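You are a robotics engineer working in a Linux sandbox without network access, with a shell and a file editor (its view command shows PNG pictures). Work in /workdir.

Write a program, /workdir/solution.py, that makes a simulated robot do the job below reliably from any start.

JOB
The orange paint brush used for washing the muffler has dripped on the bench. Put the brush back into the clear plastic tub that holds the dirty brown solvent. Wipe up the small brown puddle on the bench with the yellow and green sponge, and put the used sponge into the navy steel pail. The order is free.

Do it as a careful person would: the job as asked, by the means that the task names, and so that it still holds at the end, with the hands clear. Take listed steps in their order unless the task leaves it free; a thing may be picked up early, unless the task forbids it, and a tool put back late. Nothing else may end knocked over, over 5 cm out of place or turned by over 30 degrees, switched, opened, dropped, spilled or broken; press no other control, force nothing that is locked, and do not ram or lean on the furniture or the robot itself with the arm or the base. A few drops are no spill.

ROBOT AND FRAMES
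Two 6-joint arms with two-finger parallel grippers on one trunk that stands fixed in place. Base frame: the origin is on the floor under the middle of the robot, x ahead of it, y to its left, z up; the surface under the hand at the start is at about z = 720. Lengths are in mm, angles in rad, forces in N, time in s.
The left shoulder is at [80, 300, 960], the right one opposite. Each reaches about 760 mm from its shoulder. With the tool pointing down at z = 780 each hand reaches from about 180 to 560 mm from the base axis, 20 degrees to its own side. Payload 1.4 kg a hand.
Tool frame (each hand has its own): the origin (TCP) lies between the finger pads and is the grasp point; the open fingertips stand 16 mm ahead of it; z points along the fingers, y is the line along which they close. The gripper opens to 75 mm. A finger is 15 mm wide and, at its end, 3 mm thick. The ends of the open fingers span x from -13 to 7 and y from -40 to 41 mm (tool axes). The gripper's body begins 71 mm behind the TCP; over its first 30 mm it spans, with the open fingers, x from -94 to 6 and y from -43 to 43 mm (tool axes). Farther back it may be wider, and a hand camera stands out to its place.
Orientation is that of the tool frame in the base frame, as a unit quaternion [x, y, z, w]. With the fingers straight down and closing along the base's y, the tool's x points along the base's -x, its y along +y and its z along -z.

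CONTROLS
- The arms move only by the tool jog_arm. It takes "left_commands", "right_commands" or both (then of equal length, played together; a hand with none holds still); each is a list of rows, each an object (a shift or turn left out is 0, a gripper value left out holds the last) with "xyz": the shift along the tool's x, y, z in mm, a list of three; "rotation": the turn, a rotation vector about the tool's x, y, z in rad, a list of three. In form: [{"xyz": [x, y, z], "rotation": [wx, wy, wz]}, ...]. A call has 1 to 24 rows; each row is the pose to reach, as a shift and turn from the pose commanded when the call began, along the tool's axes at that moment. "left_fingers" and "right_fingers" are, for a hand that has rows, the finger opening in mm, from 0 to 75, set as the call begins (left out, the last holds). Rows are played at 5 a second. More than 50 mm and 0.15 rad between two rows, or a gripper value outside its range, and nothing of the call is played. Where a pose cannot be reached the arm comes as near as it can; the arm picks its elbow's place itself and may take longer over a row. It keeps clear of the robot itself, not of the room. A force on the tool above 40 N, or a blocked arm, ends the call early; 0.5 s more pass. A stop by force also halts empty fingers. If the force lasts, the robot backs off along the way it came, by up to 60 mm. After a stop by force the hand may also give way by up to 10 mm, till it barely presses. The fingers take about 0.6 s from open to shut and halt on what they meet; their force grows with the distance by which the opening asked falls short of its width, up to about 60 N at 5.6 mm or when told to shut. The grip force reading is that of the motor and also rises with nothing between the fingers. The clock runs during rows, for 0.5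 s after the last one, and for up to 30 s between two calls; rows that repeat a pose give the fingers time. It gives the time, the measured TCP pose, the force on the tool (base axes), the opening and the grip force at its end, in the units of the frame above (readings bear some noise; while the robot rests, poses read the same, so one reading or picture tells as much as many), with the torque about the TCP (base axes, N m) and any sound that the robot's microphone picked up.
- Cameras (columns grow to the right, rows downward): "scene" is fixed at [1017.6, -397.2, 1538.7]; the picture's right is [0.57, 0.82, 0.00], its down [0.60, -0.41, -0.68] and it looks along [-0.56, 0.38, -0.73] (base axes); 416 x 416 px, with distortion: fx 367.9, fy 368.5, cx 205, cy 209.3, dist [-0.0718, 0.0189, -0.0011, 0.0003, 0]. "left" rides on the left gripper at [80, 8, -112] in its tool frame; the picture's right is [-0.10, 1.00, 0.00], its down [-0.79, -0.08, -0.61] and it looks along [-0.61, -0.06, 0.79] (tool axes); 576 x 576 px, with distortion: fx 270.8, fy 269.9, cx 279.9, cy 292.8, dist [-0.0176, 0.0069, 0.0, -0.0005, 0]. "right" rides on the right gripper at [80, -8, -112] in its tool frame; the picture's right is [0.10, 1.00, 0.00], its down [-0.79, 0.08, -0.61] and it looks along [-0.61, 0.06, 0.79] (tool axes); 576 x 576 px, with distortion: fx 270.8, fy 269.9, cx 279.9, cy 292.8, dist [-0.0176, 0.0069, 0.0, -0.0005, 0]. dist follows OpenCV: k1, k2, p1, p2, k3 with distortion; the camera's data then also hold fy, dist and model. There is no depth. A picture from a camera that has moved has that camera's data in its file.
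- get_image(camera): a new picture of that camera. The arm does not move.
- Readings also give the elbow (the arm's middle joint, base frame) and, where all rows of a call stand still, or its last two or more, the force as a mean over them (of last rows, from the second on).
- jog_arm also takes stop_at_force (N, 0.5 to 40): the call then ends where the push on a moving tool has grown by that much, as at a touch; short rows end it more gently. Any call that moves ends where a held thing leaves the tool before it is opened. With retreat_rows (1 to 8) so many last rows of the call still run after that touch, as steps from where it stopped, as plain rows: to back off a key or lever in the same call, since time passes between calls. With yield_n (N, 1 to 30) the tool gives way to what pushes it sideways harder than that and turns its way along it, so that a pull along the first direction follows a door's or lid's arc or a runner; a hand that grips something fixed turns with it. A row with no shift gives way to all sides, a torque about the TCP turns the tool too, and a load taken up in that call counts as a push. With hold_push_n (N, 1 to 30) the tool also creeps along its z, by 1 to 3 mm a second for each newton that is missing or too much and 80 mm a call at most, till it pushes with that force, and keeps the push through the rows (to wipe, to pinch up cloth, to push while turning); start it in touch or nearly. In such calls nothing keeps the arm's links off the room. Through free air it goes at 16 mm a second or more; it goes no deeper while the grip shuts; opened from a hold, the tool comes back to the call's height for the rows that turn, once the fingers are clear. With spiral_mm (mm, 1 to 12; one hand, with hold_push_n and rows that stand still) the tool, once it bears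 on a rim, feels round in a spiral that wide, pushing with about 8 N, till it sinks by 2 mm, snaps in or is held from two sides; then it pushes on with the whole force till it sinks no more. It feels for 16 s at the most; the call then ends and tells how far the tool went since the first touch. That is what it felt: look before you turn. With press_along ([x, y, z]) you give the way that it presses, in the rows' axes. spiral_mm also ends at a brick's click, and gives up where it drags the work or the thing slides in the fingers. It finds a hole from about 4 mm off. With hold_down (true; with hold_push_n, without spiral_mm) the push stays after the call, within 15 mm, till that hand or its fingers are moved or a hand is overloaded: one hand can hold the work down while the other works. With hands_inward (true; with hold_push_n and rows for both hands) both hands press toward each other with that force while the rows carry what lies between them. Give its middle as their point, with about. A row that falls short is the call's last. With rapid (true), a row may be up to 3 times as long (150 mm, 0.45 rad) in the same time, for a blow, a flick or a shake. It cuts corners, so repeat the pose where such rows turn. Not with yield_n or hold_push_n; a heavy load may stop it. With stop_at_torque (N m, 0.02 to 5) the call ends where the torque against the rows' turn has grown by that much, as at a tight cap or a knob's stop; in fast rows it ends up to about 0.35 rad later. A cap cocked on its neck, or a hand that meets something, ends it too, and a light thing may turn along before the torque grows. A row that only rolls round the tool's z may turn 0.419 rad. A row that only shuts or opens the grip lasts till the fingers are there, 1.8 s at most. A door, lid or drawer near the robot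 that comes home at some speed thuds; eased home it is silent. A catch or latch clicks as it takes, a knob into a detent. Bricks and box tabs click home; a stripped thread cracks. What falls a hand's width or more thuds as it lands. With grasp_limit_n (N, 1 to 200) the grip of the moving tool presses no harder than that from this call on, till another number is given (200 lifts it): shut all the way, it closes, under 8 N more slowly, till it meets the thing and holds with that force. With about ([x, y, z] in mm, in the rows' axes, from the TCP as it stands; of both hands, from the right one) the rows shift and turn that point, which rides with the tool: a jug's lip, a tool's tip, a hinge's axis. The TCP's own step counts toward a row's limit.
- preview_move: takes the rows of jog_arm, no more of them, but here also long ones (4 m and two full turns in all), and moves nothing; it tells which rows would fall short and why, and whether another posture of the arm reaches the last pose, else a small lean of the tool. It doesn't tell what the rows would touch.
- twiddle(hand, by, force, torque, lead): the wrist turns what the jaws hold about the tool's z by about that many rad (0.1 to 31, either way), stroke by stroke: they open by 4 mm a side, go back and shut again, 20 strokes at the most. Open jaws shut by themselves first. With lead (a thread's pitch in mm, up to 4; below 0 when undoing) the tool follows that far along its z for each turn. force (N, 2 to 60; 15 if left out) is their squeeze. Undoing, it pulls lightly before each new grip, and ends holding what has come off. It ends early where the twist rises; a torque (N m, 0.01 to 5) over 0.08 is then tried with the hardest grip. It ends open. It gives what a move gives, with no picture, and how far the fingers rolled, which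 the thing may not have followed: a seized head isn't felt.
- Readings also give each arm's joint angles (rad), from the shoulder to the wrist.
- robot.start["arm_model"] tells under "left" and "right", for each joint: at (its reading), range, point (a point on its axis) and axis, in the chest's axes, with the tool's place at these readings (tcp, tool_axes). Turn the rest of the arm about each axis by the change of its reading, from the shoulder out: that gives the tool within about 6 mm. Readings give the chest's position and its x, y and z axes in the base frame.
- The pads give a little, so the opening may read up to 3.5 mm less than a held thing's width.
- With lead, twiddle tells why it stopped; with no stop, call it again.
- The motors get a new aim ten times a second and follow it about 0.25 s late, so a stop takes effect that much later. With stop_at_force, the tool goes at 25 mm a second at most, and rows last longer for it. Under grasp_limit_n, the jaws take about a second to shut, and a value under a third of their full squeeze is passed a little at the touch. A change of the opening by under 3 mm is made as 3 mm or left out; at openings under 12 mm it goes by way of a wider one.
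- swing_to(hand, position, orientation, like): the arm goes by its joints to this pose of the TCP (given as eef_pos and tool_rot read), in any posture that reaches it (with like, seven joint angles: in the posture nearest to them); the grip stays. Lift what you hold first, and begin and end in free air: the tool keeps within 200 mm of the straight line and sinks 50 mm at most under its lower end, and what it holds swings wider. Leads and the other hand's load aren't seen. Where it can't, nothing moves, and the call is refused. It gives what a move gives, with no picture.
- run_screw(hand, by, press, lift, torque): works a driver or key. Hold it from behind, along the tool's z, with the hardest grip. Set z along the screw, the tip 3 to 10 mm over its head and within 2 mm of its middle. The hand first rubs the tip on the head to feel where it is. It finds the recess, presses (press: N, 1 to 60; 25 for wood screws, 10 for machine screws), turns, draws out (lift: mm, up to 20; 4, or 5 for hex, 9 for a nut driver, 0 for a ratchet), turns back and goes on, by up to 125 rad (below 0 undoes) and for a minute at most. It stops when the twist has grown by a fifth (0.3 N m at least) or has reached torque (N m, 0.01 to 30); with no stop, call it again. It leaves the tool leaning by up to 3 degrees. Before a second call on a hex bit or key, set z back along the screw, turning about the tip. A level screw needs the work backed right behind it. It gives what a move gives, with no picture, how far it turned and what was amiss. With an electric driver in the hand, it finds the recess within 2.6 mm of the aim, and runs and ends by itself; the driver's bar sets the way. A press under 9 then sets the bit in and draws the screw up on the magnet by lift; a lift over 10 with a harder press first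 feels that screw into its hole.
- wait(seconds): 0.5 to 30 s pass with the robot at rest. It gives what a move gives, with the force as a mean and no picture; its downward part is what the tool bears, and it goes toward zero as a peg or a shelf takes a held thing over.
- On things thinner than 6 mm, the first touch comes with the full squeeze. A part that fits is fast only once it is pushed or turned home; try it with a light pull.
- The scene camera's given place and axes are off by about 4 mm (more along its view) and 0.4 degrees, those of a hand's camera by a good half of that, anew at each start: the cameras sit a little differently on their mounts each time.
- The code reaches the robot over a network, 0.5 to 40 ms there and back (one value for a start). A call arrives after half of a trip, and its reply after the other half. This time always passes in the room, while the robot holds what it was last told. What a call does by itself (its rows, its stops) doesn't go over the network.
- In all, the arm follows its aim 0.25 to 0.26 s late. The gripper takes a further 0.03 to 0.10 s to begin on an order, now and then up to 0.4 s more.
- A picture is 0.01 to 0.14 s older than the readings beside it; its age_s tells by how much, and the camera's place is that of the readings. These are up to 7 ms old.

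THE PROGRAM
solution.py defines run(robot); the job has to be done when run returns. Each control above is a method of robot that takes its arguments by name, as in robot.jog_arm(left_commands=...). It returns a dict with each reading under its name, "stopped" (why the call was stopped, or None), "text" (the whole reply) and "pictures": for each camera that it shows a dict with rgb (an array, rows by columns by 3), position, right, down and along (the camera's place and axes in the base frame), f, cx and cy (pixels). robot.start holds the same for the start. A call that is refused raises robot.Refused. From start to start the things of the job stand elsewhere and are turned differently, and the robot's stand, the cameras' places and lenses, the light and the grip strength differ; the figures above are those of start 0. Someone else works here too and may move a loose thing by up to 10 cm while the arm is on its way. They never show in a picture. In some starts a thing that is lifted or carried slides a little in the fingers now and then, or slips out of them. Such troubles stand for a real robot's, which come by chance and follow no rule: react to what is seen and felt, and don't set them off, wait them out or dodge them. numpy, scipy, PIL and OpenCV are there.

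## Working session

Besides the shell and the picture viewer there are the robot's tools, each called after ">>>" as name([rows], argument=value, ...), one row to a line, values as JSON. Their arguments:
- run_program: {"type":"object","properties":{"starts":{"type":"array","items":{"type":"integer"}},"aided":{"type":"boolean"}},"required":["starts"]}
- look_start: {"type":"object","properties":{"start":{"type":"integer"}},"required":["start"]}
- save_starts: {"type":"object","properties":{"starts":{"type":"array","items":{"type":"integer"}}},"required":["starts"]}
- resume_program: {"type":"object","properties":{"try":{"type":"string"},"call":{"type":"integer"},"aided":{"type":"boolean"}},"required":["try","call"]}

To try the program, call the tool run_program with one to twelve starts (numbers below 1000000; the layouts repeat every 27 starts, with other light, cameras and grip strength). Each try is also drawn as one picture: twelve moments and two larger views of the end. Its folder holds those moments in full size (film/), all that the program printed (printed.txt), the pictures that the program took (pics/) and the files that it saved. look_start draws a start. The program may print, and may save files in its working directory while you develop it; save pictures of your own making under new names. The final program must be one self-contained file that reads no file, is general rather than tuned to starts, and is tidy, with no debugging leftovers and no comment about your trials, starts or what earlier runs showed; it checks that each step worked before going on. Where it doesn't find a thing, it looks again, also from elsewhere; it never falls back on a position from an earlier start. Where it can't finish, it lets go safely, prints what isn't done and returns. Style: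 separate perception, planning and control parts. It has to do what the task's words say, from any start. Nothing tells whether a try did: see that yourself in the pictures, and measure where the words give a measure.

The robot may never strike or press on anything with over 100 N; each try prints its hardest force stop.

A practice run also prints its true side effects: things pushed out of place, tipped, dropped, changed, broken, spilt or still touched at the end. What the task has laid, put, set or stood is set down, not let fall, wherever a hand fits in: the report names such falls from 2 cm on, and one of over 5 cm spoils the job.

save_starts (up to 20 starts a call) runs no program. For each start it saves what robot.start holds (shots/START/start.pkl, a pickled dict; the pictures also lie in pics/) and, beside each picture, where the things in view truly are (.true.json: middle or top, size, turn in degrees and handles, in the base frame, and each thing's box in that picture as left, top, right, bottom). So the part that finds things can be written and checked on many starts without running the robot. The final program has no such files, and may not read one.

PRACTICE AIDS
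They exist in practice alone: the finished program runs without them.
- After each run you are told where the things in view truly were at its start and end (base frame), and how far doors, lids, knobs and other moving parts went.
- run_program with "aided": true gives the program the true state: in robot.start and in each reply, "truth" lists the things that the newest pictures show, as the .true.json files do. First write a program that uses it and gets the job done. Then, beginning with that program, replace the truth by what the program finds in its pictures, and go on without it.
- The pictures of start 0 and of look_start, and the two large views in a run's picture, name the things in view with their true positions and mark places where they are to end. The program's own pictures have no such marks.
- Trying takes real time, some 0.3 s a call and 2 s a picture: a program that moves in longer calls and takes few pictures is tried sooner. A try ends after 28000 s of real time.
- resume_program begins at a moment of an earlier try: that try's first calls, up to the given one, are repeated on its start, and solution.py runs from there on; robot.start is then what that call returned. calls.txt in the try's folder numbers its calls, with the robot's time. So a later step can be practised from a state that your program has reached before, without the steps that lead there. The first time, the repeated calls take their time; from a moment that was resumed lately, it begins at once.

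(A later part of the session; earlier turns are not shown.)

```bash
cd /workdir; cut -c1-230 runs/016_start0/log.txt | head -150
```

```text
>> survey t0
    r t2.3 use>park>travel>swing n5 pos [ 320.1 -341.   924. ] err [ 0.1 -1.  -1. ] F [4.3, 0.4, 1.1] w 75.0 g 0.0  
    l t4.8 survey>view_from>travel>swing n10 pos [399.7 190.6 924.8] err [-0.3  0.6 -5.2] F [1.6, 0.0, -0.4] w 75.0 g 0.0  
  LOOK 1 left tub [404.1 241.2 720. ] y107 a0.99 s0.96 e1.8 d[-4.9  3.2] | sponge [612.9 166.6 736. ] y88 a0.99 s0.64 e3.5 d[-3.1  4.6]
    l t8.3 survey>view_from>travel>swing n13 pos [440.1  59.9 952.4] err [ 0.1 -0.1  2.4] F [-4.2, 3.5, -2.1] w 75.0 g 0.1  
  LOOK 2 left pail [ 693.3 -126.2  720. ] y129 a0.99 s0.45 e4.9 d[-2.7  3.8] | tub [404.3 239.5 720. ] y107 a0.97 s1.00 e2.9 d[-4.7  1.5] | sponge [612.2 165.2 736. ] y88 a0.97 s1.00 e3.9 d[-3.8  3.2]
    l t10.9 survey>view_from>travel>swing n9 pos [379.8  62.2 926.8] err [-0.2  2.2 -3.2] F [4.5, -3.2, 0.5] w 75.0 g 0.1  
  LOOK 3 left tub [403.6 239.5 720. ] y107 a0.99 s0.98 e2.2 d[-5.4  1.5] | brush [ 446.6 -154.9  726. ] y-38 a0.99 s1.00 e3.8 d[-2.4  0.1] | sponge [611.4 168.1 736. ] y86 a1.00 s0.43 e4.5 d[-4.6  6.1]
    l t14.0 use>park>travel>swing n11 pos [319.5 338.  923. ] err [-0.5 -2.  -2. ] F [3.8, 0.0, -0.4] w 75.0 g 0.0  
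    r t16.6 survey>view_from>travel>swing n10 pos [ 398.7 -191.9  931.2] err [-1.3 -1.9  1.2] F [-2.8, -2.0, -1.5] w 75.0 g 0.1  
  LOOK 4 right pail [ 690.8 -127.2  720. ] y118 a0.94 s0.42 e4.2 d[-5.2  2.8] | brush [ 444.4 -151.6  726. ] y-38 a0.99 s1.00 e2.8 d[-4.6  3.4] | sponge [609.4 163.6 736. ] y89 a1.00 s0.62 e6.6 d[-6.6  1.6]
    r t20.1 survey>view_from>travel>swing n13 pos [438.3 -62.6 952.6] err [-1.7 -2.6  2.6] F [-9.1, -7.3, -4.8] w 75.0 g 0.0  
  LOOK 5 right pail [ 691.3 -128.   720. ] y162 a0.97 s0.56 e4.6 d[-4.7  2. ] | brush [ 444.4 -153.6  726. ] y-38 a0.99 s1.00 e2.7 d[-4.6  1.4] | sponge [609.8 164.1 736. ] y88 a0.94 s0.97 e3.4 d[-6.2  2.1]
    r t22.7 survey>view_from>travel>swing n9 pos [380.3 -61.6 926.2] err [ 0.3 -1.6 -3.8] F [4.6, 2.7, 1.5] w 75.0 g 0.1  
  LOOK 6 right tub [400.7 239.9 720. ] y109 a0.77 s1.00 e5.0 d[-8.3  1.9] | brush [ 444.6 -153.1  726. ] y-38 a0.99 s1.00 e2.8 d[-4.4  1.9]
  = find_puddle (1767, array([475.6,  86.6]), array([ 90., 102.]))
<< survey True
>> return_brush t23
>> take brush t23
  plan brush ('left', array([ 426. , -138.8,  734.2]), 'lean 25', 'cost 2.5') 0.0s
    r t26.7 use>park>travel>swing n11 pos [ 321.3 -340.1  924.4] err [ 1.3 -0.1 -0.6] F [3.9, 0.3, 1.1] w 75.0 g 0.1  
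    l t28.0 close_in>close_in>open_to>fingers n3 pos [318.7 336.8 922.2] err [-1.  -1.8 -2.2] F [2.2, -0.2, 0.9] w 50.0 g 0.1  
    l t31.8 close_in>close_in>travel>swing n16 pos [466.1 -47.4 853.3] err [-0.3  1.3  4.2] F [-6.3, 5.6, -0.2] w 50.0 g 0.0  
  LOOK 7 scene pail [ 690.6 -127.2  720. ] y166 a1.00 s1.00 e3.9 d[-5.4  2.8] | brush [ 441.2 -152.4  726. ] y-38 a0.98 s1.00 e7.0 d[-7.8  2.6] | sponge [607.8 165.4 736. ] y87 a0.99 s1.00 e6.2 d[-8.2  3.4]
    l t33.4 close_in>close_in>travel>swing n5 pos [ 425.7 -137.   821.2] err [-0.3  1.7  5. ] F [-2.3, 2.8, 0.5] w 50.0 g 0.1  
  LOOK 8 left brush [ 444.8 -152.8  726. ] y-38 a0.93 s1.00 e2.0 d[-4.2  2.2]
    l t34.9 close_in>close_in>travel>swing n3 pos [ 429.4 -139.   775.7] err [ 3.2 -0.6  9.5] F [0.6, -0.2, 1.8] w 50.0 g 0.0  
    l t35.8 close_in>settle>nudge>slide n2 pos [ 424.8 -137.1  762.5] err [1.7 0.6 5.7] F [1.1, -1.0, 2.2] w 50.0 g 0.1  
    l t36.7 close_in>settle>nudge>slide n2 pos [ 425.7 -138.   764.9] err [1.2 1.1 4.3] F [-4.4, 5.7, 1.4] w 50.0 g 0.0  
  LOOK 9 left brush [ 445.2 -152.3  726. ] y-38 a0.88 s1.00 e2.1 d[-3.8  2.7]
    l t38.8 __enter__>lowered>nudge>slide n6 pos [ 428.7 -139.6  737.1] err [ 3.  -1.6 11.2] F [-2.0, 2.0, 2.4] w 50.0 g 0.1  
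    l t41.3 return_brush>g>take>fingers n3 pos [ 427.6 -141.4  737.2] err [ 1.9 -3.4 11.3] F [-4.4, 6.0, 2.7] w 16.0 g 27.7  
    l t43.0 __exit__>lowered>nudge>slide n6 pos [ 421.9 -133.2  755. ] err [ -3.8   4.8 -14.7] F [-0.1, -0.2, -1.9] w 16.0 g 27.3  
  LOOK 10 left 
      held brush [-16.7  -0.4  18. ] pitch 21.4 load [ 439.5 -146.9  744. ] truth {'centre': [441.0, -147.0, 742.0], 'size': [187.0, 28.0, 12.0], 'yaw': -37.0, 'tilt': 2}
>> lean_brush t43
  plan tub ('left', array([391.6, 274.7, 780.1]), 'lean 1', 'cost 0.0') 0.0s
    l t44.7 close_in>close_in>travel>swing n4 pos [442.4 -92.8 778.9] err [-2.   0.6 -7.5] F [4.9, -5.3, -1.6] w 16.0 g 27.1  
  LOOK 11 scene pail [ 690.7 -126.   720. ] y142 a1.00 s1.00 e3.9 d[-5.3  4. ] | sponge [609.3 166.9 736. ] y88 a0.99 s1.00 e6.2 d[-6.7  4.9]
    l t46.3 close_in>close_in>travel>swing n5 pos [458.4 -31.7 801.7] err [-2.8  1.  -7.7] F [1.2, -1.5, -1.3] w 16.0 g 27.4  
  LOOK 12 scene pail [ 690.9 -126.   720. ] y136 a1.00 s0.93 e4.0 d[-5.1  4. ] | sponge [609.4 166.4 736. ] y87 a0.99 s1.00 e6.1 d[-6.6  4.4]
    l t47.9 close_in>close_in>travel>swing n5 pos [466.8  27.9 824.9] err [-1.9 -0.3 -6.7] F [3.3, -3.8, -0.8] w 16.0 g 27.9  
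  LOOK 13 scene pail [ 690.7 -126.   720. ] y136 a1.00 s0.99 e3.9 d[-5.3  4. ] | sponge [608.9 167.  736. ] y87 a0.99 s1.00 e6.1 d[-7.1  5. ]
    l t51.5 close_in>close_in>travel>swing n15 pos [391.  273.1 905.6] err [-0.6 -1.6 -2.4] F [2.6, -1.4, -0.6] w 16.0 g 27.1  
  LOOK 14 left tub [405.1 244.9 720. ] y107 a0.99 s0.40 e2.8 d[-3.9  6.9] | sponge [611.9 166.2 736. ] y86 a1.00 s1.00 e3.3 d[-4.1  4.2]
      held brush [-17.8   0.2  16.9] pitch 20.2 load [395.7 255.4 888.3] truth {'centre': [398.0, 253.0, 889.0], 'size': [187.0, 28.0, 12.0], 'yaw': -73.0, 'tilt': 25}
  plan tub ('left', array([415.8, 207.2, 779.3]), 'lean 1', 'cost 0.0') 0.0s
    l t62.2 close_in>close_in>travel>swing n45 pos [415.1 206.6 904.9] err [-0.7 -0.6 -2.4] F [3.6, -1.1, 0.0] w 16.0 g 27.8  
  LOOK 15 left tub [405.7 240.4 720. ] y106 a0.88 s0.36 e3.8 d[-3.3  2.4] | sponge [612.  165.8 736. ] y85 a0.80 s0.96 e2.3 d[-4.   3.8]
      held brush [-15.8   1.4  14.8] pitch 21.2 load [411.  221.7 890.2] truth {'centre': [414.0, 214.0, 889.0], 'size': [187.0, 28.0, 12.0], 'yaw': 105.0, 'tilt': 26}
    l t64.1 close_in>close_in>travel>swing n4 pos [417. 204. 861.] err [0.8 1.4 3.7] F [0.2, 0.8, 2.6] w 16.0 g 27.7  
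    l t65.0 close_in>settle>nudge>slide n2 pos [416.8 202.5 857.8] err [1.4 1.3 4.1] F [0.3, 1.2, 1.1] w 16.0 g 27.2  
  LOOK 16 left sponge [612.1 167.3 736. ] y87 a0.88 s0.65 e2.4 d[-3.9  5.3]
      held brush [-16.2   1.5  14.6] pitch 20.8 load [412.4 218.  842.9] truth {'centre': [416.0, 212.0, 842.0], 'size': [187.0, 28.0, 12.0], 'yaw': 105.0, 'tilt': 27}
<< lean_brush EXC Setback the tub is not where it was
<< return_brush EXC Setback the tub is not where it was
    l t66.8 run>attempt>check_grip>fingers n3 pos [417.5 202.6 857.6] err [1.3 1.2 4.1] F [-0.1, 1.4, 2.1] w 16.0 g 27.3  
>> return_brush t67
  LOOK 17 scene pail [ 692.6 -126.9  720. ] y136 a1.00 s1.00 e4.0 d[-3.4  3.1] | sponge [611.4 167.9 736. ] y87 a0.98 s1.00 e6.2 d[-4.6  5.9]
    l t72.2 views_of>view_from>travel>swing n24 pos [420.8 238.3 871.5] err [0.2 0.5 1.6] F [-3.2, 0.9, 0.0] w 16.0 g 27.5  
  LOOK 18 left pail [ 693.6 -133.   720. ] y138 a0.90 s0.37 e8.0 d[-2.4 -3. ] | tub [404.7 243.4 720. ] y107 a1.00 s0.58 e2.1 d[-4.3  5.4]
      held brush [-15.6   1.4  12.9] pitch 22.3 load [436.6 237.2 858.6] truth {'centre': [437.0, 231.0, 856.0], 'size': [187.0, 28.0, 12.0], 'yaw': -8.0, 'tilt': 26}
>> lean_brush t72
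  plan tub ('left', array([416.1, 207.6, 774.7]), 'lean 2', 'cost 0.0') 0.0s
    l t78.3 close_in>close_in>travel>swing n24 pos [415.6 206.3 899.7] err [-0.5 -1.2 -3.1] F [4.3, -0.7, 0.8] w 16.0 g 27.6  
  LOOK 19 left sponge [612.8 166.8 736. ] y86 a0.88 s0.81 e2.3 d[-3.2  4.8]
      held brush [-15.9   1.9  13.5] pitch 21.4 load [410.  221.7 886.5] truth {'centre': [413.0, 214.0, 884.0], 'size': [187.0, 28.0, 12.0], 'yaw': 105.0, 'tilt': 25}
<< lean_brush EXC Setback the tub is not where it was
<< return_brush EXC Setback the tub is not where it was
    l t80.2 run>attempt>check_grip>fingers n3 pos [415.7 206.2 899.6] err [-0.6 -1.3 -3. ] F [3.3, -1.1, 0.1] w 16.0 g 27.2  
>> return_brush t80
  LOOK 20 scene pail [ 692.7 -126.7  720. ] y132 a0.99 s1.00 e4.0 d[-3.3  3.3] | sponge [611.7 168.2 736. ] y87 a0.98 s1.00 e6.3 d[-4.3  6.2]
    l t85.6 views_of>view_from>travel>swing n24 pos [417.8 241.7 871.8] err [-1.9  0.8  1.9] F [-4.4, 0.8, -1.1] w 16.0 g 27.4  
  LOOK 21 left pail [ 692.5 -133.4  720. ] y132 a0.92 s0.37 e7.9 d[-3.5 -3.4] | tub [404.7 243.6 720. ] y106 a1.00 s0.58 e2.1 d[-4.3  5.6]
      held brush [-15.3   1.3  12.2] pitch 22.8 load [433.  240.7 859.6] truth {'centre': [433.0, 233.0, 857.0], 'size': [187.0, 28.0, 12.0], 'yaw': -8.0, 'tilt': 26}
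>> lean_brush t86
  plan tub ('left', array([415.9, 208. , 773.9]), 'lean 2', 'cost 0.0') 0.0s
    l t91.7 close_in>close_in>travel>swing n24 pos [415.2 207.4 898.7] err [-0.7 -0.7 -3.2] F [0.4, -0.2, -1.0] w 16.0 g 27.1  
  LOOK 22 left sponge [612.8 167.2 736. ] y85 a0.88 s0.76 e2.4 d[-3.2  5.2]
      held brush [-16.    1.8  13.1] pitch 21.6 load [409.5 223.  886.3] truth {'centre': [413.0, 216.0, 883.0], 'size': [187.0, 28.0, 12.0], 'yaw': 105.0, 'tilt': 24}
<< lean_brush EXC Setback the tub is not where it was
<< return_brush EXC Setback the tub is not where it was
    l t93.5 run>attempt>check_grip>fingers n3 pos [415.4 207.4 898.7] err [-0.6 -0.7 -3.1] F [0.6, -0.8, -1.2] w 16.0 g 27.7  
>> return_brush t94
  LOOK 23 scene pail [ 692.6 -126.5  720. ] y133 a1.00 s1.00 e3.9 d[-3.4  3.5] | sponge [611.7 168.4 736. ] y87 a0.98 s1.00 e6.2 d[-4.3  6.4]
    l t99.0 views_of>view_from>travel>swing n24 pos [416.9 241.  871.3] err [-2.8 -0.1  1.4] F [-6.3, 0.8, -1.6] w 16.0 g 27.4  
  LOOK 24 left pail [ 693.4 -132.5  720. ] y138 a0.92 s0.36 e7.9 d[-2.6 -2.5] | tub [404.7 243.6 720. ] y107 a1.00 s0.57 e2.1 d[-4.3  5.6]
      held brush [-15.3   1.4  11.9] pitch 23.0 load [432.1 239.9 859.3] truth {'centre': [433.0, 233.0, 856.0], 'size': [187.0, 28.0, 12.0], 'yaw': -8.0, 'tilt': 26}
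>> lean_brush t99
  plan tub ('left', array([416. , 208.1, 773.5]), 'lean 3', 'cost 0.0') 0.0s
    l t105.2 close_in>close_in>travel>swing n24 pos [416.9 208.1 899. ] err [ 1.  -0.  -2.6] F [3.1, -0.1, -0.1] w 16.0 g 27.2  
  LOOK 25 left tub [406.2 241.4 720. ] y106 a0.82 s0.36 e3.7 d[-2.8  3.4] | sponge [612.6 167.5 736. ] y86 a0.87 s0.78 e2.4 d[-3.4  5.5]
      held brush [-15.5   1.9  12. ] pitch 22.6 load [411.1 223.2 887.6] truth {'centre': [414.0, 216.0, 884.0], 'size': [187.0, 28.0, 12.0], 'yaw': 105.0, 'tilt': 24}
    l t107.2 close_in>close_in>travel>swing n4 pos [418.2 206.4 856.1] err [0.7 0.6 4.5] F [-0.5, 1.6, 1.3] w 16.0 g 27.3  
    l t108.1 close_in>settle>nudge>slide n2 pos [417.8 205.9 851.1] err [1.1 0.5 4. ] F [0.4, -0.4, 1.5] w 16.0 g 27.4  
  LOOK 26 left tub [406.1 241.5 720. ] y107 a0.85 s0.35 e3.1 d[-2.9  3.5] | sponge [612.2 168.1 736. ] y87 a0.88 s0.56 e2.4 d[-3.8  6.1]
      held brush [-15.9   2.1  12.6] pitch 21.8 load [411.9 221.3 839.1] truth {'centre': [416.0, 216.0, 836.0], 'size': [187.0, 28.0, 12.0], 'yaw': 105.0, 'tilt': 25}
    l t111.5 __enter__>lowered>nudge>slide n11 pos [421.4 205.7 774.9] err [4.5 0.4 7.4] F [-2.0, 0.9, 4.8] w 16.0 g 27.4  
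    l t112.8 g>lean_brush>open_to>fingers n3 pos [420.9 205.5 773.2] err [4.  0.2 5.6] F [-0.5, 0.3, 2.2] w 36.0 g 0.0  
    l t115.3 __exit__>lowered>nudge>slide n10 pos [414.3 205.9 851.5] err [-2.7  0.6 -5.6] F [-1.0, 0.7, -2.2] w 36.0 g 0.1  
<< return_brush False
>> return_brush t115
    l t118.5 views_of>view_from>travel>swing n13 pos [418.6 247.6 900.9] err [-0.6 -1.6  1. ] F [-6.3, 0.3, -1.2] w 36.0 g 0.1  
  LOOK 27 left sponge [613.  165.2 736. ] y-92 a0.96 s0.78 e3.3 d[-3.   3.2]
    l t122.3 views_of>view_from>travel>swing n13 pos [415.9 230.8 901.2] err [-0.   0.8  1.3] F [-0.5, 0.5, -0.1] w 36.0 g 0.1  
  LOOK 28 left sponge [614.2 167.7 736. ] y-93 a1.00 s0.44 e4.5 d[-1.8  5.7]
  = find_anyhow ('[416.8 221.5 765.3] y106 a0.98 s1.00 e4.1', 'pitch -20', {'name': 'orange paint brush', 'centre': [421.0, 215.0, 762.0], 'size': [187.0, 28.0, 12.0], 'yaw': 105.0, 'tilt': 22, 'foot_top_z': [721.0, 803.0]})
<< return_brush True
>> wipe_puddle t122
>> take sponge t122
  plan sponge ('left', array([609.8, 168.3, 750.3]), 'lean 12', 'cost 4.0') 0.1s
    l t124.8 close_in>close_in>open_to>fingers n3 pos [416.2 230.7 901.1] err [0.3 0.7 1.2] F [2.6, -0.8, 0.4] w 75.0 g 0.1  
    l t127.0 close_in>close_in>travel>swing n8 pos [596.7 171.4 838.2] err [ 1.6 -0.4  6. ] F [-4.8, 2.0, -0.3] w 75.0 g 0.0  
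  LOOK 29 left sponge [614.  167.6 736. ] y-94 a0.94 s1.00 e1.8 d[-2.   5.6]
    l t128.8 close_in>close_in>travel>swing n3 pos [611.9 168.6 787.4] err [ 1.  -2.2  5.1] F [2.3, -0.8, 1.1] w 75.0 g 0.0  
    l t129.7 close_in>settle>nudge>slide n2 pos [607.4 171.7 773.1] err [-2.4 -1.3 -4. ] F [0.8, -0.2, -0.1] w 75.0 g 0.1  
    l t130.6 close_in>settle>nudge>slide n2 pos [615.2 169.5 793.1] err [ 1.9 -2.6  6.8] F [-7.7, 2.1, 0.1] w 75.0 g 0.0  
    l t131.6 close_in>settle>nudge>slide n2 pos [603.2 173.2 765.4] err [ -6.5   0.1 -12. ] F [8.2, -2.8, -1.4] w 75.0 g 0.1  
  LOOK 30 left sponge [611.4 168.  736. ] y-93 a0.90 s0.85 e1.5 d[-4.6  6. ]
    l t133.2 close_in>settle>nudge>slide n2 pos [617.2 168.  787.1] err [ 2.5 -3.   9.6] F [-8.1, 1.7, 0.9] w 75.0 g 0.0  
    l t134.1 close_in>settle>nudge>slide n2 pos [601.3 174.2 770.4] err [-4.4  0.  -7.1] F [9.6, -2.8, -2.2] w 75.0 g 0.1  
    l t135.0 close_in>settle>nudge>slide n2 pos [614.9 169.2 788.1] err [ 2.3 -1.9 10.7] F [-8.4, 2.7, 0.4] w 75.0 g 0.1  
    l t136.7 __enter__>lowered>nudge>slide n6 pos [613.7 169.5 746.5] err [ 1.1 -1.7  7. ] F [-1.1, 0.2, 0.6] w 75.0 g 0.1  
    l t140.2 wipe_puddle>g>take>fingers n3 pos [615.8 169.5 740.9] err [ 3.1 -1.6  1.3] F [7.1, -2.7, -0.3] w 45.0 g 6.5  
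    l t141.9 __exit__>lowered>nudge>slide n6 pos [611.6 170.5 781.7] err [-1.  -0.7 -5.7] F [-1.2, 0.6, -0.5] w 42.0 g 6.6  
  LOOK 31 left 
      held sponge [-1.8 -0.   3.8] pitch 0.2 load [612.1 168.3 777.9] truth {'centre': [616.0, 164.0, 774.0]}
<< wipe_puddle False
>> wipe_puddle t142
>> wipe t142
    l t144.2 g>wipe>travel>swing n4 pos [571.3 138.8 779.3] err [ 0.4  1.5 -2.5] F [3.9, -2.3, -1.2] w 42.0 g 6.6  
  LOOK 32 scene pail [ 692.2 -126.5  720. ] y134 a1.00 s1.00 e4.0 d[-3.8  3.5]
    l t145.6 g>wipe>travel>swing n4 pos [519.8 114.7 771.3] err [-1.4  3.3 -5.7] F [2.3, 0.1, -0.7] w 42.0 g 6.6  
  LOOK 33 scene pail [ 692.2 -126.5  720. ] y136 a1.00 s1.00 e3.9 d[-3.8  3.5]
    l t147.4 g>wipe>travel>swing n6 pos [433.5  93.5 767. ] err [-1.7  3.7 -4.8] F [2.6, -0.4, -0.8] w 42.0 g 6.1  
  LOOK 34 left 
      held sponge [-1.8 -0.   3.8] pitch 0.2 load [433.6  91.8 763.1] truth {'centre': [438.0, 91.0, 758.0]}
    l t149.1 wipe>settle>nudge>slide n2 pos [435.1  89.  773.3] err [-1.8  2.8 -3.4] F [-1.2, 1.4, -0.3] w 42.0 g 6.4  
    l t151.0 __enter__>lowered>nudge>slide n7 pos [439.8  85.3 744.7] err [ 3.  -0.8 13.4] F [-2.2, 0.5, 4.6] w 42.2 g 6.3  
    l t153.1 wipe_puddle>g>wipe>slide n8 pos [511.9  96.3 743.9] err [-3.8 -3.7 12.6] F [-1.9, -0.9, 3.8] w 42.2 g 6.4  
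    l t154.0 wipe>settle>nudge>slide n2 pos [513.  100.1 740.9] err [-4.7 -7.3  9.7] F [4.0, -3.8, 3.2] w 42.2 g 7.2  
    l t156.2 wipe_puddle>g>wipe>slide n8 pos [460.   85.1 740.8] err [23.2 -1.   9.5] F [4.3, -0.4, 3.0] w 42.2 g 7.0  
    l t157.3 wipe>settle>nudge>slide n3 pos [434.8  86.  740.8] err [22.8 -4.8  9.6] F [5.0, -1.1, 2.8] w 42.2 g 6.9  
    l t158.4 wipe_puddle>g>wipe>slide n3 pos [442.5  86.3 743.9] err [ 5.7  0.2 12.7] F [-4.3, 2.5, 3.3] w 42.2 g 6.3  
    l t160.3 __exit__>lowered>nudge>slide n7 pos [433.   88.2 778.8] err [-3.9  2.1 -7.9] F [-4.2, 3.4, -0.9] w 42.0 g 6.5  
    l t161.4 g>wipe>travel>swing n3 pos [441.   71.9 776.1] err [2.3 2.1 4.2] F [-4.9, 2.7, 0.5] w 42.0 g 6.3  
  LOOK 35 left 
      held sponge [-1.8 -0.   3.8] pitch 0.2 load [441.2  70.2 772.1] truth {'centre': [446.0, 70.0, 768.0]}
    l t163.1 wipe>settle>nudge>slide n2 pos [438.7  70.3 771.8] err [2.3 2.6 4.2] F [-4.6, 2.8, 0.4] w 42.0 g 5.9  
    l t165.0 __enter__>lowered>nudge>slide n7 pos [440.7  67.8 741.4] err [ 4.3  0.1 17.7] F [-4.0, 3.2, 6.1] w 42.2 g 6.9  
```

View /workdir/runs/016_start0/film.png

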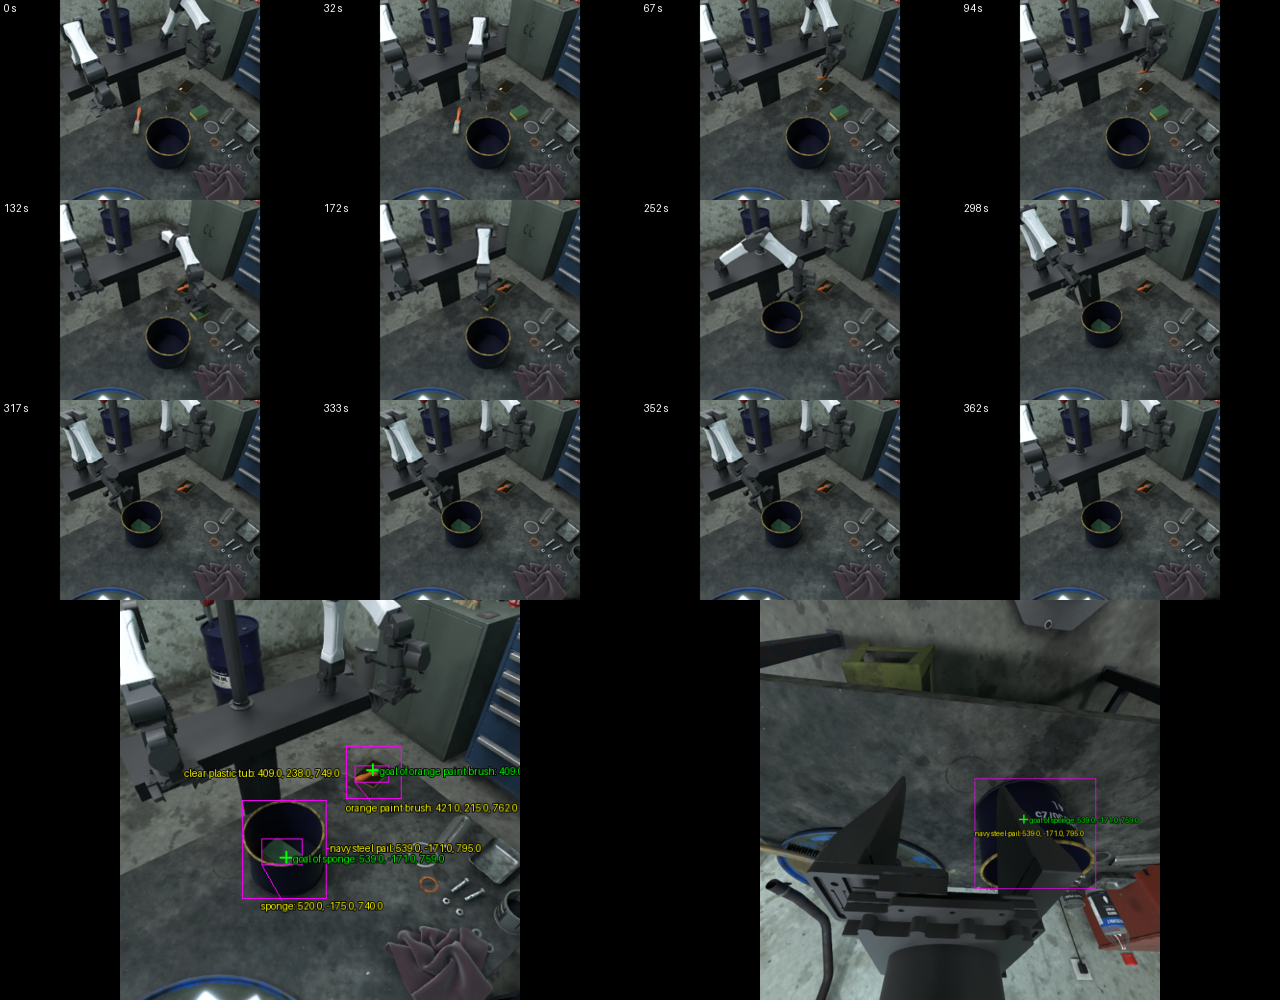

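```bash
cd /workdir && cut -c1-200 runs/016_start0/log.txt | sed -n '175,330p' | grep -v 'close_in>travel>swing' | cut -c1-170
```

```text
    l t194.5 g>lay>open_to>fingers n3 pos [403.3  -1.4 749.3] err [ 2.5 -1.1  6.9] F [1.2, 0.1, 1.2] w 75.0 g 0.0  
    l t196.2 __exit__>lowered>nudge>slide n6 pos [399.1   2.9 780.3] err [-1.7  3.2 -7.2] F [0.7, 0.7, -1.8] w 75.0 g 0.0  
    l t197.5 g>lay>rise>slide n4 pos [400.    2.2 824.4] err [-0.8  2.6 -8.2] F [0.8, 0.4, -0.6] w 75.0 g 0.1  
  LOOK 38 left sponge [400.8   2.9 736. ] y-87 a0.82 s1.00 e1.9 d[-3.2  5.9]
<< wipe_puddle False
>> wipe_puddle t198
    l t202.0 views_of>view_from>travel>swing n16 pos [465.9  99.4 865. ] err [-1.4 -1.2 -4.8] F [2.3, -1.4, -0.7] w 75.0 g 0.1  
  LOOK 39 left pail [ 692.5 -128.8  720. ] y136 a0.93 s0.38 e7.4 d[-3.5  1.2] | sponge [398.3   2.3 736. ] y-87 a0.73 s1.00 e1.7 d[-5.7  5.3]
    l t205.5 views_of>view_from>travel>swing n11 pos [458.9  86.1 867.3] err [-0.6  0.8 -2.5] F [-1.1, 1.0, -0.1] w 75.0 g 0.0  
  LOOK 40 left sponge [398.8   2.  736. ] y92 a0.87 s0.81 e2.3 d[-5.2  5. ]
  = puddle_remains 0
<< wipe_puddle True
>> bin_sponge t206
>> move_pail t206
  plan pail ('right', array([ 637.6, -141.5,  853.4]), 'lean 35', 'cost 0.0') 0.0s
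    l t209.1 use>park>travel>swing n12 pos [320.3 339.9 924.6] err [ 0.3 -0.1 -0.4] F [4.8, -0.6, 1.4] w 75.0 g 0.1  
    r t210.5 close_in>close_in>open_to>fingers n3 pos [ 321.1 -340.   924.6] err [ 0.  -0.6 -0.5] F [1.7, 0.9, 0.2] w 30.0 g 0.1  
  LOOK 41 right pail [ 691.4 -125.1  720. ] y138 a1.00 s0.91 e2.0 d[-4.6  4.9]
    r t216.6 close_in>settle>nudge>slide n2 pos [ 633.8 -140.5  885. ] err [-1.  -2.4 -6.7] F [4.7, 0.6, -0.1] w 30.0 g 0.0  
    r t217.5 close_in>settle>nudge>slide n2 pos [ 639.2 -138.7  913.6] err [ 1.7 -1.   7.5] F [-15.7, -4.2, -3.2] w 30.0 g 0.0  
  LOOK 42 right pail [ 692. -125.  720.] y137 a0.99 s0.83 e1.9 d[-4.  5.]
    r t219.2 close_in>settle>nudge>slide n2 pos [ 636.  -139.5  907.3] err [ 0.3 -0.5 -0.1] F [2.8, 0.2, 0.3] w 30.0 g 0.0  
    r t221.4 __enter__>lowered>nudge>slide n8 pos [ 634.1 -139.9  845.6] err [-1.5 -0.9 -7.8] F [8.6, 1.6, -0.2] w 30.0 g 0.1  
    r t226.5 g>move_pail>nudge>slide n23 pos [ 476.4 -183.4  857.2] err [10.1  2.   3.7] F [4.8, 1.1, 0.2] w 30.0 g 0.1  
    r t227.4 move_pail>settle>nudge>slide n2 pos [ 468.5 -185.8  858.1] err [10.6  2.7  4.7] F [4.6, 0.6, 0.3] w 30.0 g 0.0  
    r t228.9 g>move_pail>nudge>slide n5 pos [ 481.  -182.3  855.3] err [-0.5  0.4  1.9] F [-3.4, -1.8, 0.9] w 30.0 g 0.0  
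    r t231.0 __exit__>lowered>nudge>slide n8 pos [ 479.7 -182.7  910.3] err [-1.8  0.  -7.1] F [0.5, -0.2, -2.4] w 30.0 g 0.0  
    r t232.3 g>move_pail>rise>slide n4 pos [ 480.4 -182.6  954.9] err [-1.1  0.1 -7.5] F [0.7, -0.3, -3.5] w 30.0 g 0.0  
  LOOK 43 right pail [ 535.7 -166.3  720. ] y1 a1.00 s0.90 e1.9 d[-3.3  4.7] | sponge [402.    1.1 736. ] y93 a0.99 s0.39 e3.1 d[-2.   4.1]
<< bin_sponge False
>> bin_sponge t232
>> take sponge t232
  plan sponge ('right', array([403.3, -24.9, 751. ]), 'lean 0', 'cost 0.0') 0.1s
    r t234.8 close_in>close_in>open_to>fingers n3 pos [ 480.3 -183.   956.7] err [-0.8 -0.  -4.9] F [-1.2, -0.7, -1.7] w 74.8 g 0.0  
  LOOK 44 scene pail [ 535.3 -166.8  720. ] y4 a1.00 s1.00 e4.4 d[-3.7  4.2]
  LOOK 45 scene pail [ 535.3 -166.8  720. ] y4 a1.00 s1.00 e4.4 d[-3.7  4.2]
  LOOK 46 right sponge [400.5  -1.2 736. ] y93 a0.80 s1.00 e2.1 d[-3.5  1.8]
    r t243.5 close_in>settle>nudge>slide n2 pos [399.7 -28.6 779.8] err [1.  1.9 3.4] F [0.7, 2.5, 1.0] w 74.8 g 0.0  
    r t244.4 close_in>settle>nudge>slide n2 pos [399.1 -29.  780.8] err [-1.7  0.1  1.2] F [-3.3, -3.2, 0.2] w 74.8 g 0.0  
  LOOK 47 right sponge [400.9  -1.1 736. ] y92 a0.87 s1.00 e1.8 d[-3.1  1.9]
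    r t246.2 close_in>settle>nudge>slide n2 pos [403.5 -25.2 784.2] err [0.  1.9 4.1] F [-3.9, -3.3, 1.3] w 74.8 g 0.1  
    r t247.2 close_in>settle>nudge>slide n2 pos [402.5 -26.3 782.5] err [0.8 2.7 2.4] F [1.9, 2.1, 0.6] w 74.8 g 0.0  
    r t248.7 __enter__>lowered>nudge>slide n5 pos [404.1 -25.3 754.7] err [2.3 3.7 6. ] F [0.3, -0.2, 1.6] w 74.8 g 0.0  
    r t252.2 bin_sponge>g>take>fingers n3 pos [403.3 -26.1 753.8] err [1.5 2.9 5.2] F [0.3, 0.8, 2.0] w 38.0 g 6.6  
    r t253.9 __exit__>lowered>nudge>slide n6 pos [398.4 -31.2 782.4] err [-3.4 -2.1 -7.6] F [-4.9, -3.6, -0.6] w 30.8 g 6.1  
  LOOK 48 right 
      held sponge [-25.    0.   17.9] pitch 0.4 load [396.8  -6.  764.1] truth {'centre': [401.0, -8.0, 758.0]}
<< bin_sponge False
>> bin_sponge t254
>> lower_sponge t254
  plan pail ('right', array([ 494.8, -177.8,  927.5]), 'lean 9', 'cost 4.4') 0.1s
  LOOK 49 scene pail [ 534.6 -167.8  720. ] y143 a0.99 s0.98 e4.4 d[-4.4  3.2]
  LOOK 50 scene pail [ 534.8 -167.7  720. ] y4 a1.00 s1.00 e4.4 d[-4.2  3.3]
  LOOK 51 scene pail [ 534.8 -167.6  720. ] y3 a1.00 s1.00 e4.4 d[-4.2  3.4]
  LOOK 52 right pail [ 534.8 -167.6  720. ] y126 a1.00 s0.71 e2.1 d[-4.2  3.4]
      held sponge [-25.    0.   17.9] pitch 0.4 load [ 506.6 -173.3  969.1] truth {'centre': [511.0, -174.0, 964.0]}
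    r t267.3 close_in>settle>nudge>slide n2 pos [ 492.7 -178.4  922.6] err [-0.7  2.5  0.8] F [3.2, 0.9, 1.0] w 30.8 g 6.1  
    r t268.2 close_in>settle>nudge>slide n2 pos [ 492.6 -179.6  926.1] err [-1.9  2.1 -0.7] F [-4.9, -0.3, -2.4] w 30.8 g 6.0  
  LOOK 53 right pail [ 534.8 -167.6  720. ] y127 a1.00 s0.67 e1.8 d[-4.2  3.4]
      held sponge [-25.    0.   17.9] pitch 0.4 load [ 518.9 -172.1  912.3] truth {'centre': [523.0, -172.0, 907.0]}
    r t271.2 bin_sponge>g>lower_sponge>slide n7 pos [ 493.3 -180.9  892.6] err [-0.2  1.   6. ] F [-5.9, -0.8, -0.6] w 30.8 g 5.9  
    r t272.1 lower_sponge>settle>nudge>slide n2 pos [ 494.9 -179.9  888.3] err [1.9 0.5 7.1] F [-1.7, -0.7, 1.3] w 30.8 g 6.3  
    r t273.0 lower_sponge>settle>nudge>slide n2 pos [ 491.4 -179.7  881.1] err [0.4 0.1 1. ] F [1.4, 0.2, -0.4] w 30.8 g 6.5  
    r t274.9 bin_sponge>g>lower_sponge>slide n7 pos [ 491.5 -179.4  844.2] err [1.3 0.7 4.3] F [-2.2, -0.9, 0.5] w 30.8 g 6.4  
    r t275.8 lower_sponge>settle>nudge>slide n2 pos [ 490.7 -179.6  844.7] err [-0.   0.7  2.1] F [0.6, 0.1, -0.1] w 30.8 g 6.5  
    r t276.8 lower_sponge>settle>nudge>slide n2 pos [ 491.4 -179.9  847.1] err [-0.6  0.4  2.3] F [-7.4, -1.0, -0.1] w 30.8 g 5.7  
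    r t278.7 bin_sponge>g>lower_sponge>slide n7 pos [ 492.2 -179.5  809. ] err [0.8 0.9 4.7] F [-1.8, -1.4, 0.8] w 30.8 g 5.8  
    r t279.6 lower_sponge>settle>nudge>slide n2 pos [ 493.3 -179.3  807.2] err [2.7 1.4 5.5] F [0.4, 0.7, 0.7] w 30.8 g 5.9  
    r t280.5 lower_sponge>settle>nudge>slide n2 pos [ 487.6 -180.8  798.7] err [-1.1  0.4 -2.2] F [3.7, 1.1, -0.1] w 30.8 g 6.2  
    r t281.4 lower_sponge>settle>nudge>slide n2 pos [ 490.9 -180.4  807.6] err [-0.1  0.1  2.2] F [-11.4, -3.1, -0.1] w 30.8 g 5.5  
    r t283.3 bin_sponge>g>lower_sponge>slide n7 pos [ 493.5 -179.4  770.5] err [2.5 1.1 7. ] F [-3.4, -1.3, 1.5] w 30.8 g 6.4  
    r t284.2 lower_sponge>settle>nudge>slide n2 pos [ 491.3 -179.7  762.6] err [2.4 1.2 5.2] F [5.4, 0.6, 2.4] w 31.0 g 6.2  
    r t286.0 g>lower_sponge>open_to>fingers n3 pos [ 491.2 -179.8  763.8] err [2.3 1.1 6.4] F [-0.4, 0.5, 0.8] w 65.8 g 0.1  
    r t290.5 bin_sponge>g>lower_sponge>slide n20 pos [ 494.3 -180.8  921.2] err [-0.2  0.9 -5.8] F [8.2, 1.5, 1.4] w 65.8 g 0.0  
    r t291.8 g>lower_sponge>rise>slide n4 pos [ 480.8 -184.8  964.5] err [ 0.9  0.7 -7.4] F [-0.4, 0.1, -1.5] w 65.8 g 0.0  
<< bin_sponge False
>> bin_sponge t292
    r t293.0 views_of>view_from>travel>swing n3 pos [ 501.1 -178.2  922.2] err [ 1.9 -0.7 -3.9] F [6.1, 1.4, 1.3] w 65.8 g 0.0  
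  LOOK 54 right pail [ 535.1 -167.9  720. ] y67 a0.99 s0.78 e1.8 d[-3.9  3.1]
  = sponge_in_pail True
<< bin_sponge True
>> restore_pail t293
>> move_pail t293
  plan pail ('right', array([ 413.1, -200.1,  803. ]), 'lean 50', 'cost 0.0') 0.0s
    r t295.7 close_in>close_in>open_to>fingers n3 pos [ 500.9 -177.9  921.5] err [ 1.8 -0.5 -4.4] F [-0.5, -0.2, 0.0] w 74.8 g 0.1  
  LOOK 55 scene pail [ 534.6 -167.8  720. ] y69 a1.00 s1.00 e4.5 d[-4.4  3.2]
  LOOK 56 right pail [ 540.1 -169.   720. ] y-178 a0.87 s0.53 e7.6 d[1.1 2. ]
    r t301.7 close_in>settle>nudge>slide n2 pos [ 417.2 -201.7  833.4] err [0.5 0.1 3.6] F [0.1, 0.7, 2.0] w 74.8 g 0.0  
  LOOK 57 right 
<< move_pail EXC Setback the pail is not where it was
<< restore_pail EXC Setback the pail is not where it was
>> restore_pail t302
  LOOK 58 scene pail [ 534.6 -168.4  720. ] y-178 a1.00 s0.89 e4.6 d[-4.4  2.6]
>> move_pail t302
  plan pail ('right', array([ 412.7, -200.7,  803. ]), 'lean 50', 'cost 0.0') 0.0s
  LOOK 59 right pail [ 543.  -170.1  720. ] y25 a0.81 s0.46 e8.2 d[4.  0.9]
  plan pail ('right', array([ 421.8, -205.5,  803. ]), 'lean 50', 'cost 0.0') 0.0s
  LOOK 60 right 
<< move_pail EXC Setback the pail is not where it was
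<< restore_pail EXC Setback the pail is not where it was
>> restore_pail t306
  LOOK 61 scene pail [ 534.6 -168.3  720. ] y27 a1.00 s0.90 e4.6 d[-4.4  2.7]
>> move_pail t306
  plan pail ('right', array([ 412.7, -200.6,  803. ]), 'lean 50', 'cost 0.0') 0.0s
  LOOK 62 right pail [ 540.6 -169.3  720. ] y13 a0.77 s0.42 e8.9 d[1.6 1.7]
  plan pail ('right', array([ 419.2, -203.6,  803. ]), 'lean 50', 'cost 0.0') 0.0s
  LOOK 63 right 
<< move_pail EXC Setback the pail is not where it was
<< restore_pail EXC Setback the pail is not where it was
>> restore_pail t310
  LOOK 64 scene pail [ 534.5 -168.5  720. ] y15 a1.00 s0.89 e4.6 d[-4.5  2.5]
>> move_pail t310
  plan pail ('right', array([ 412.6, -201. ,  803. ]), 'lean 50', 'cost 0.0') 0.0s
  LOOK 65 right pail [ 540.9 -169.3  720. ] y19 a0.82 s0.44 e8.1 d[1.9 1.7]
  plan pail ('right', array([ 419.5, -203.6,  803. ]), 'lean 50', 'cost 0.0') 0.0s
    r t315.6 close_in>settle>nudge>slide n2 pos [ 419.4 -203.9  833.9] err [0.7 1.4 3.6] F [0.1, 0.6, 2.6] w 74.8 g 0.2  
  LOOK 66 right 
<< move_pail EXC Setback the pail is not where it was
<< restore_pail EXC Setback the pail is not where it was
>> restore_pail t316
  LOOK 67 scene pail [ 534.5 -168.4  720. ] y21 a1.00 s0.88 e4.6 d[-4.5  2.6]
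>> move_pail t316
  plan pail ('right', array([ 412.6, -200.8,  803. ]), 'lean 50', 'cost 0.0') 0.0s
  LOOK 68 right pail [ 541.3 -169.5  720. ] y14 a0.81 s0.42 e8.7 d[2.3 1.5]
  plan pail ('right', array([ 420., -204.,  803.]), 'lean 50', 'cost 0.0') 0.0s
    r t321.1 close_in>settle>nudge>slide n2 pos [ 418.7 -204.9  832.3] err [ 1.3 -0.8  4.2] F [0.1, 0.8, 2.9] w 74.8 g 0.2  
  LOOK 69 right 
<< move_pail EXC Setback the pail is not where it was
<< restore_pail EXC Setback the pail is not where it was
>> restore_pail t321
  LOOK 70 scene pail [ 534.4 -168.7  720. ] y157 a1.00 s0.88 e4.6 d[-4.6  2.3]
>> move_pail t321
  plan pail ('right', array([ 412.4, -201.2,  803. ]), 'lean 50', 'cost 0.0') 0.0s
```

```bash
cd /workdir && ls -l --time-style=full-iso runs/016_start0/pics/*.png | awk '{print $7,$9}' | sed 's/\.[0-9]* .*\// /' | awk 'NR%5==1' | tr '\n' ' '; nproc; uptime; env | grep -i thread; ps aux --sort=-%cpu | head -5
```

```text
00:00:00 000_left.png 00:00:00 008_left.png 00:00:00 025_left.png 00:00:00 041_scene.png 00:00:00 056_left.png 00:00:00 069_scene.png 00:00:00 087_left.png 00:00:00 109_scene.png 00:00:00 153_left.png 00:00:00 176_right.png 00:00:00 194_right.png 00:00:00 206_right.png 00:00:00 234_scene.png 00:00:00 243_right.png 00:00:00 252_right.png 00:00:00 262_scene.png 00:00:00 272_right.png 00:00:00 281_right.png 00:00:00 290_right.png 2
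 14:45:10 up  2:03,  0 users,  load average: 0.16, 0.08, 0.02
USER       PID %CPU %MEM    VSZ   RSS TTY      STAT START   TIME COMMAND
root         1  0.2  0.3  65076 13324 ?        S<Ll 12:41   0:20 /process_api --firecracker-init --addr 0.0.0.0:2024 --max-ws-buffer-size 32768 --block-local-connections --log-vsock-port 5002 --control-vsock-port 5001 --listen-vsock-port 2024 --tcp-readiness-only --auth-required
root      1246  0.2  0.0      0     0 ?        I    12:58   0:15 [kdamond.0]
root        43  0.0  0.0      0     0 ?        SN   12:41   0:01 [khugepaged]
```

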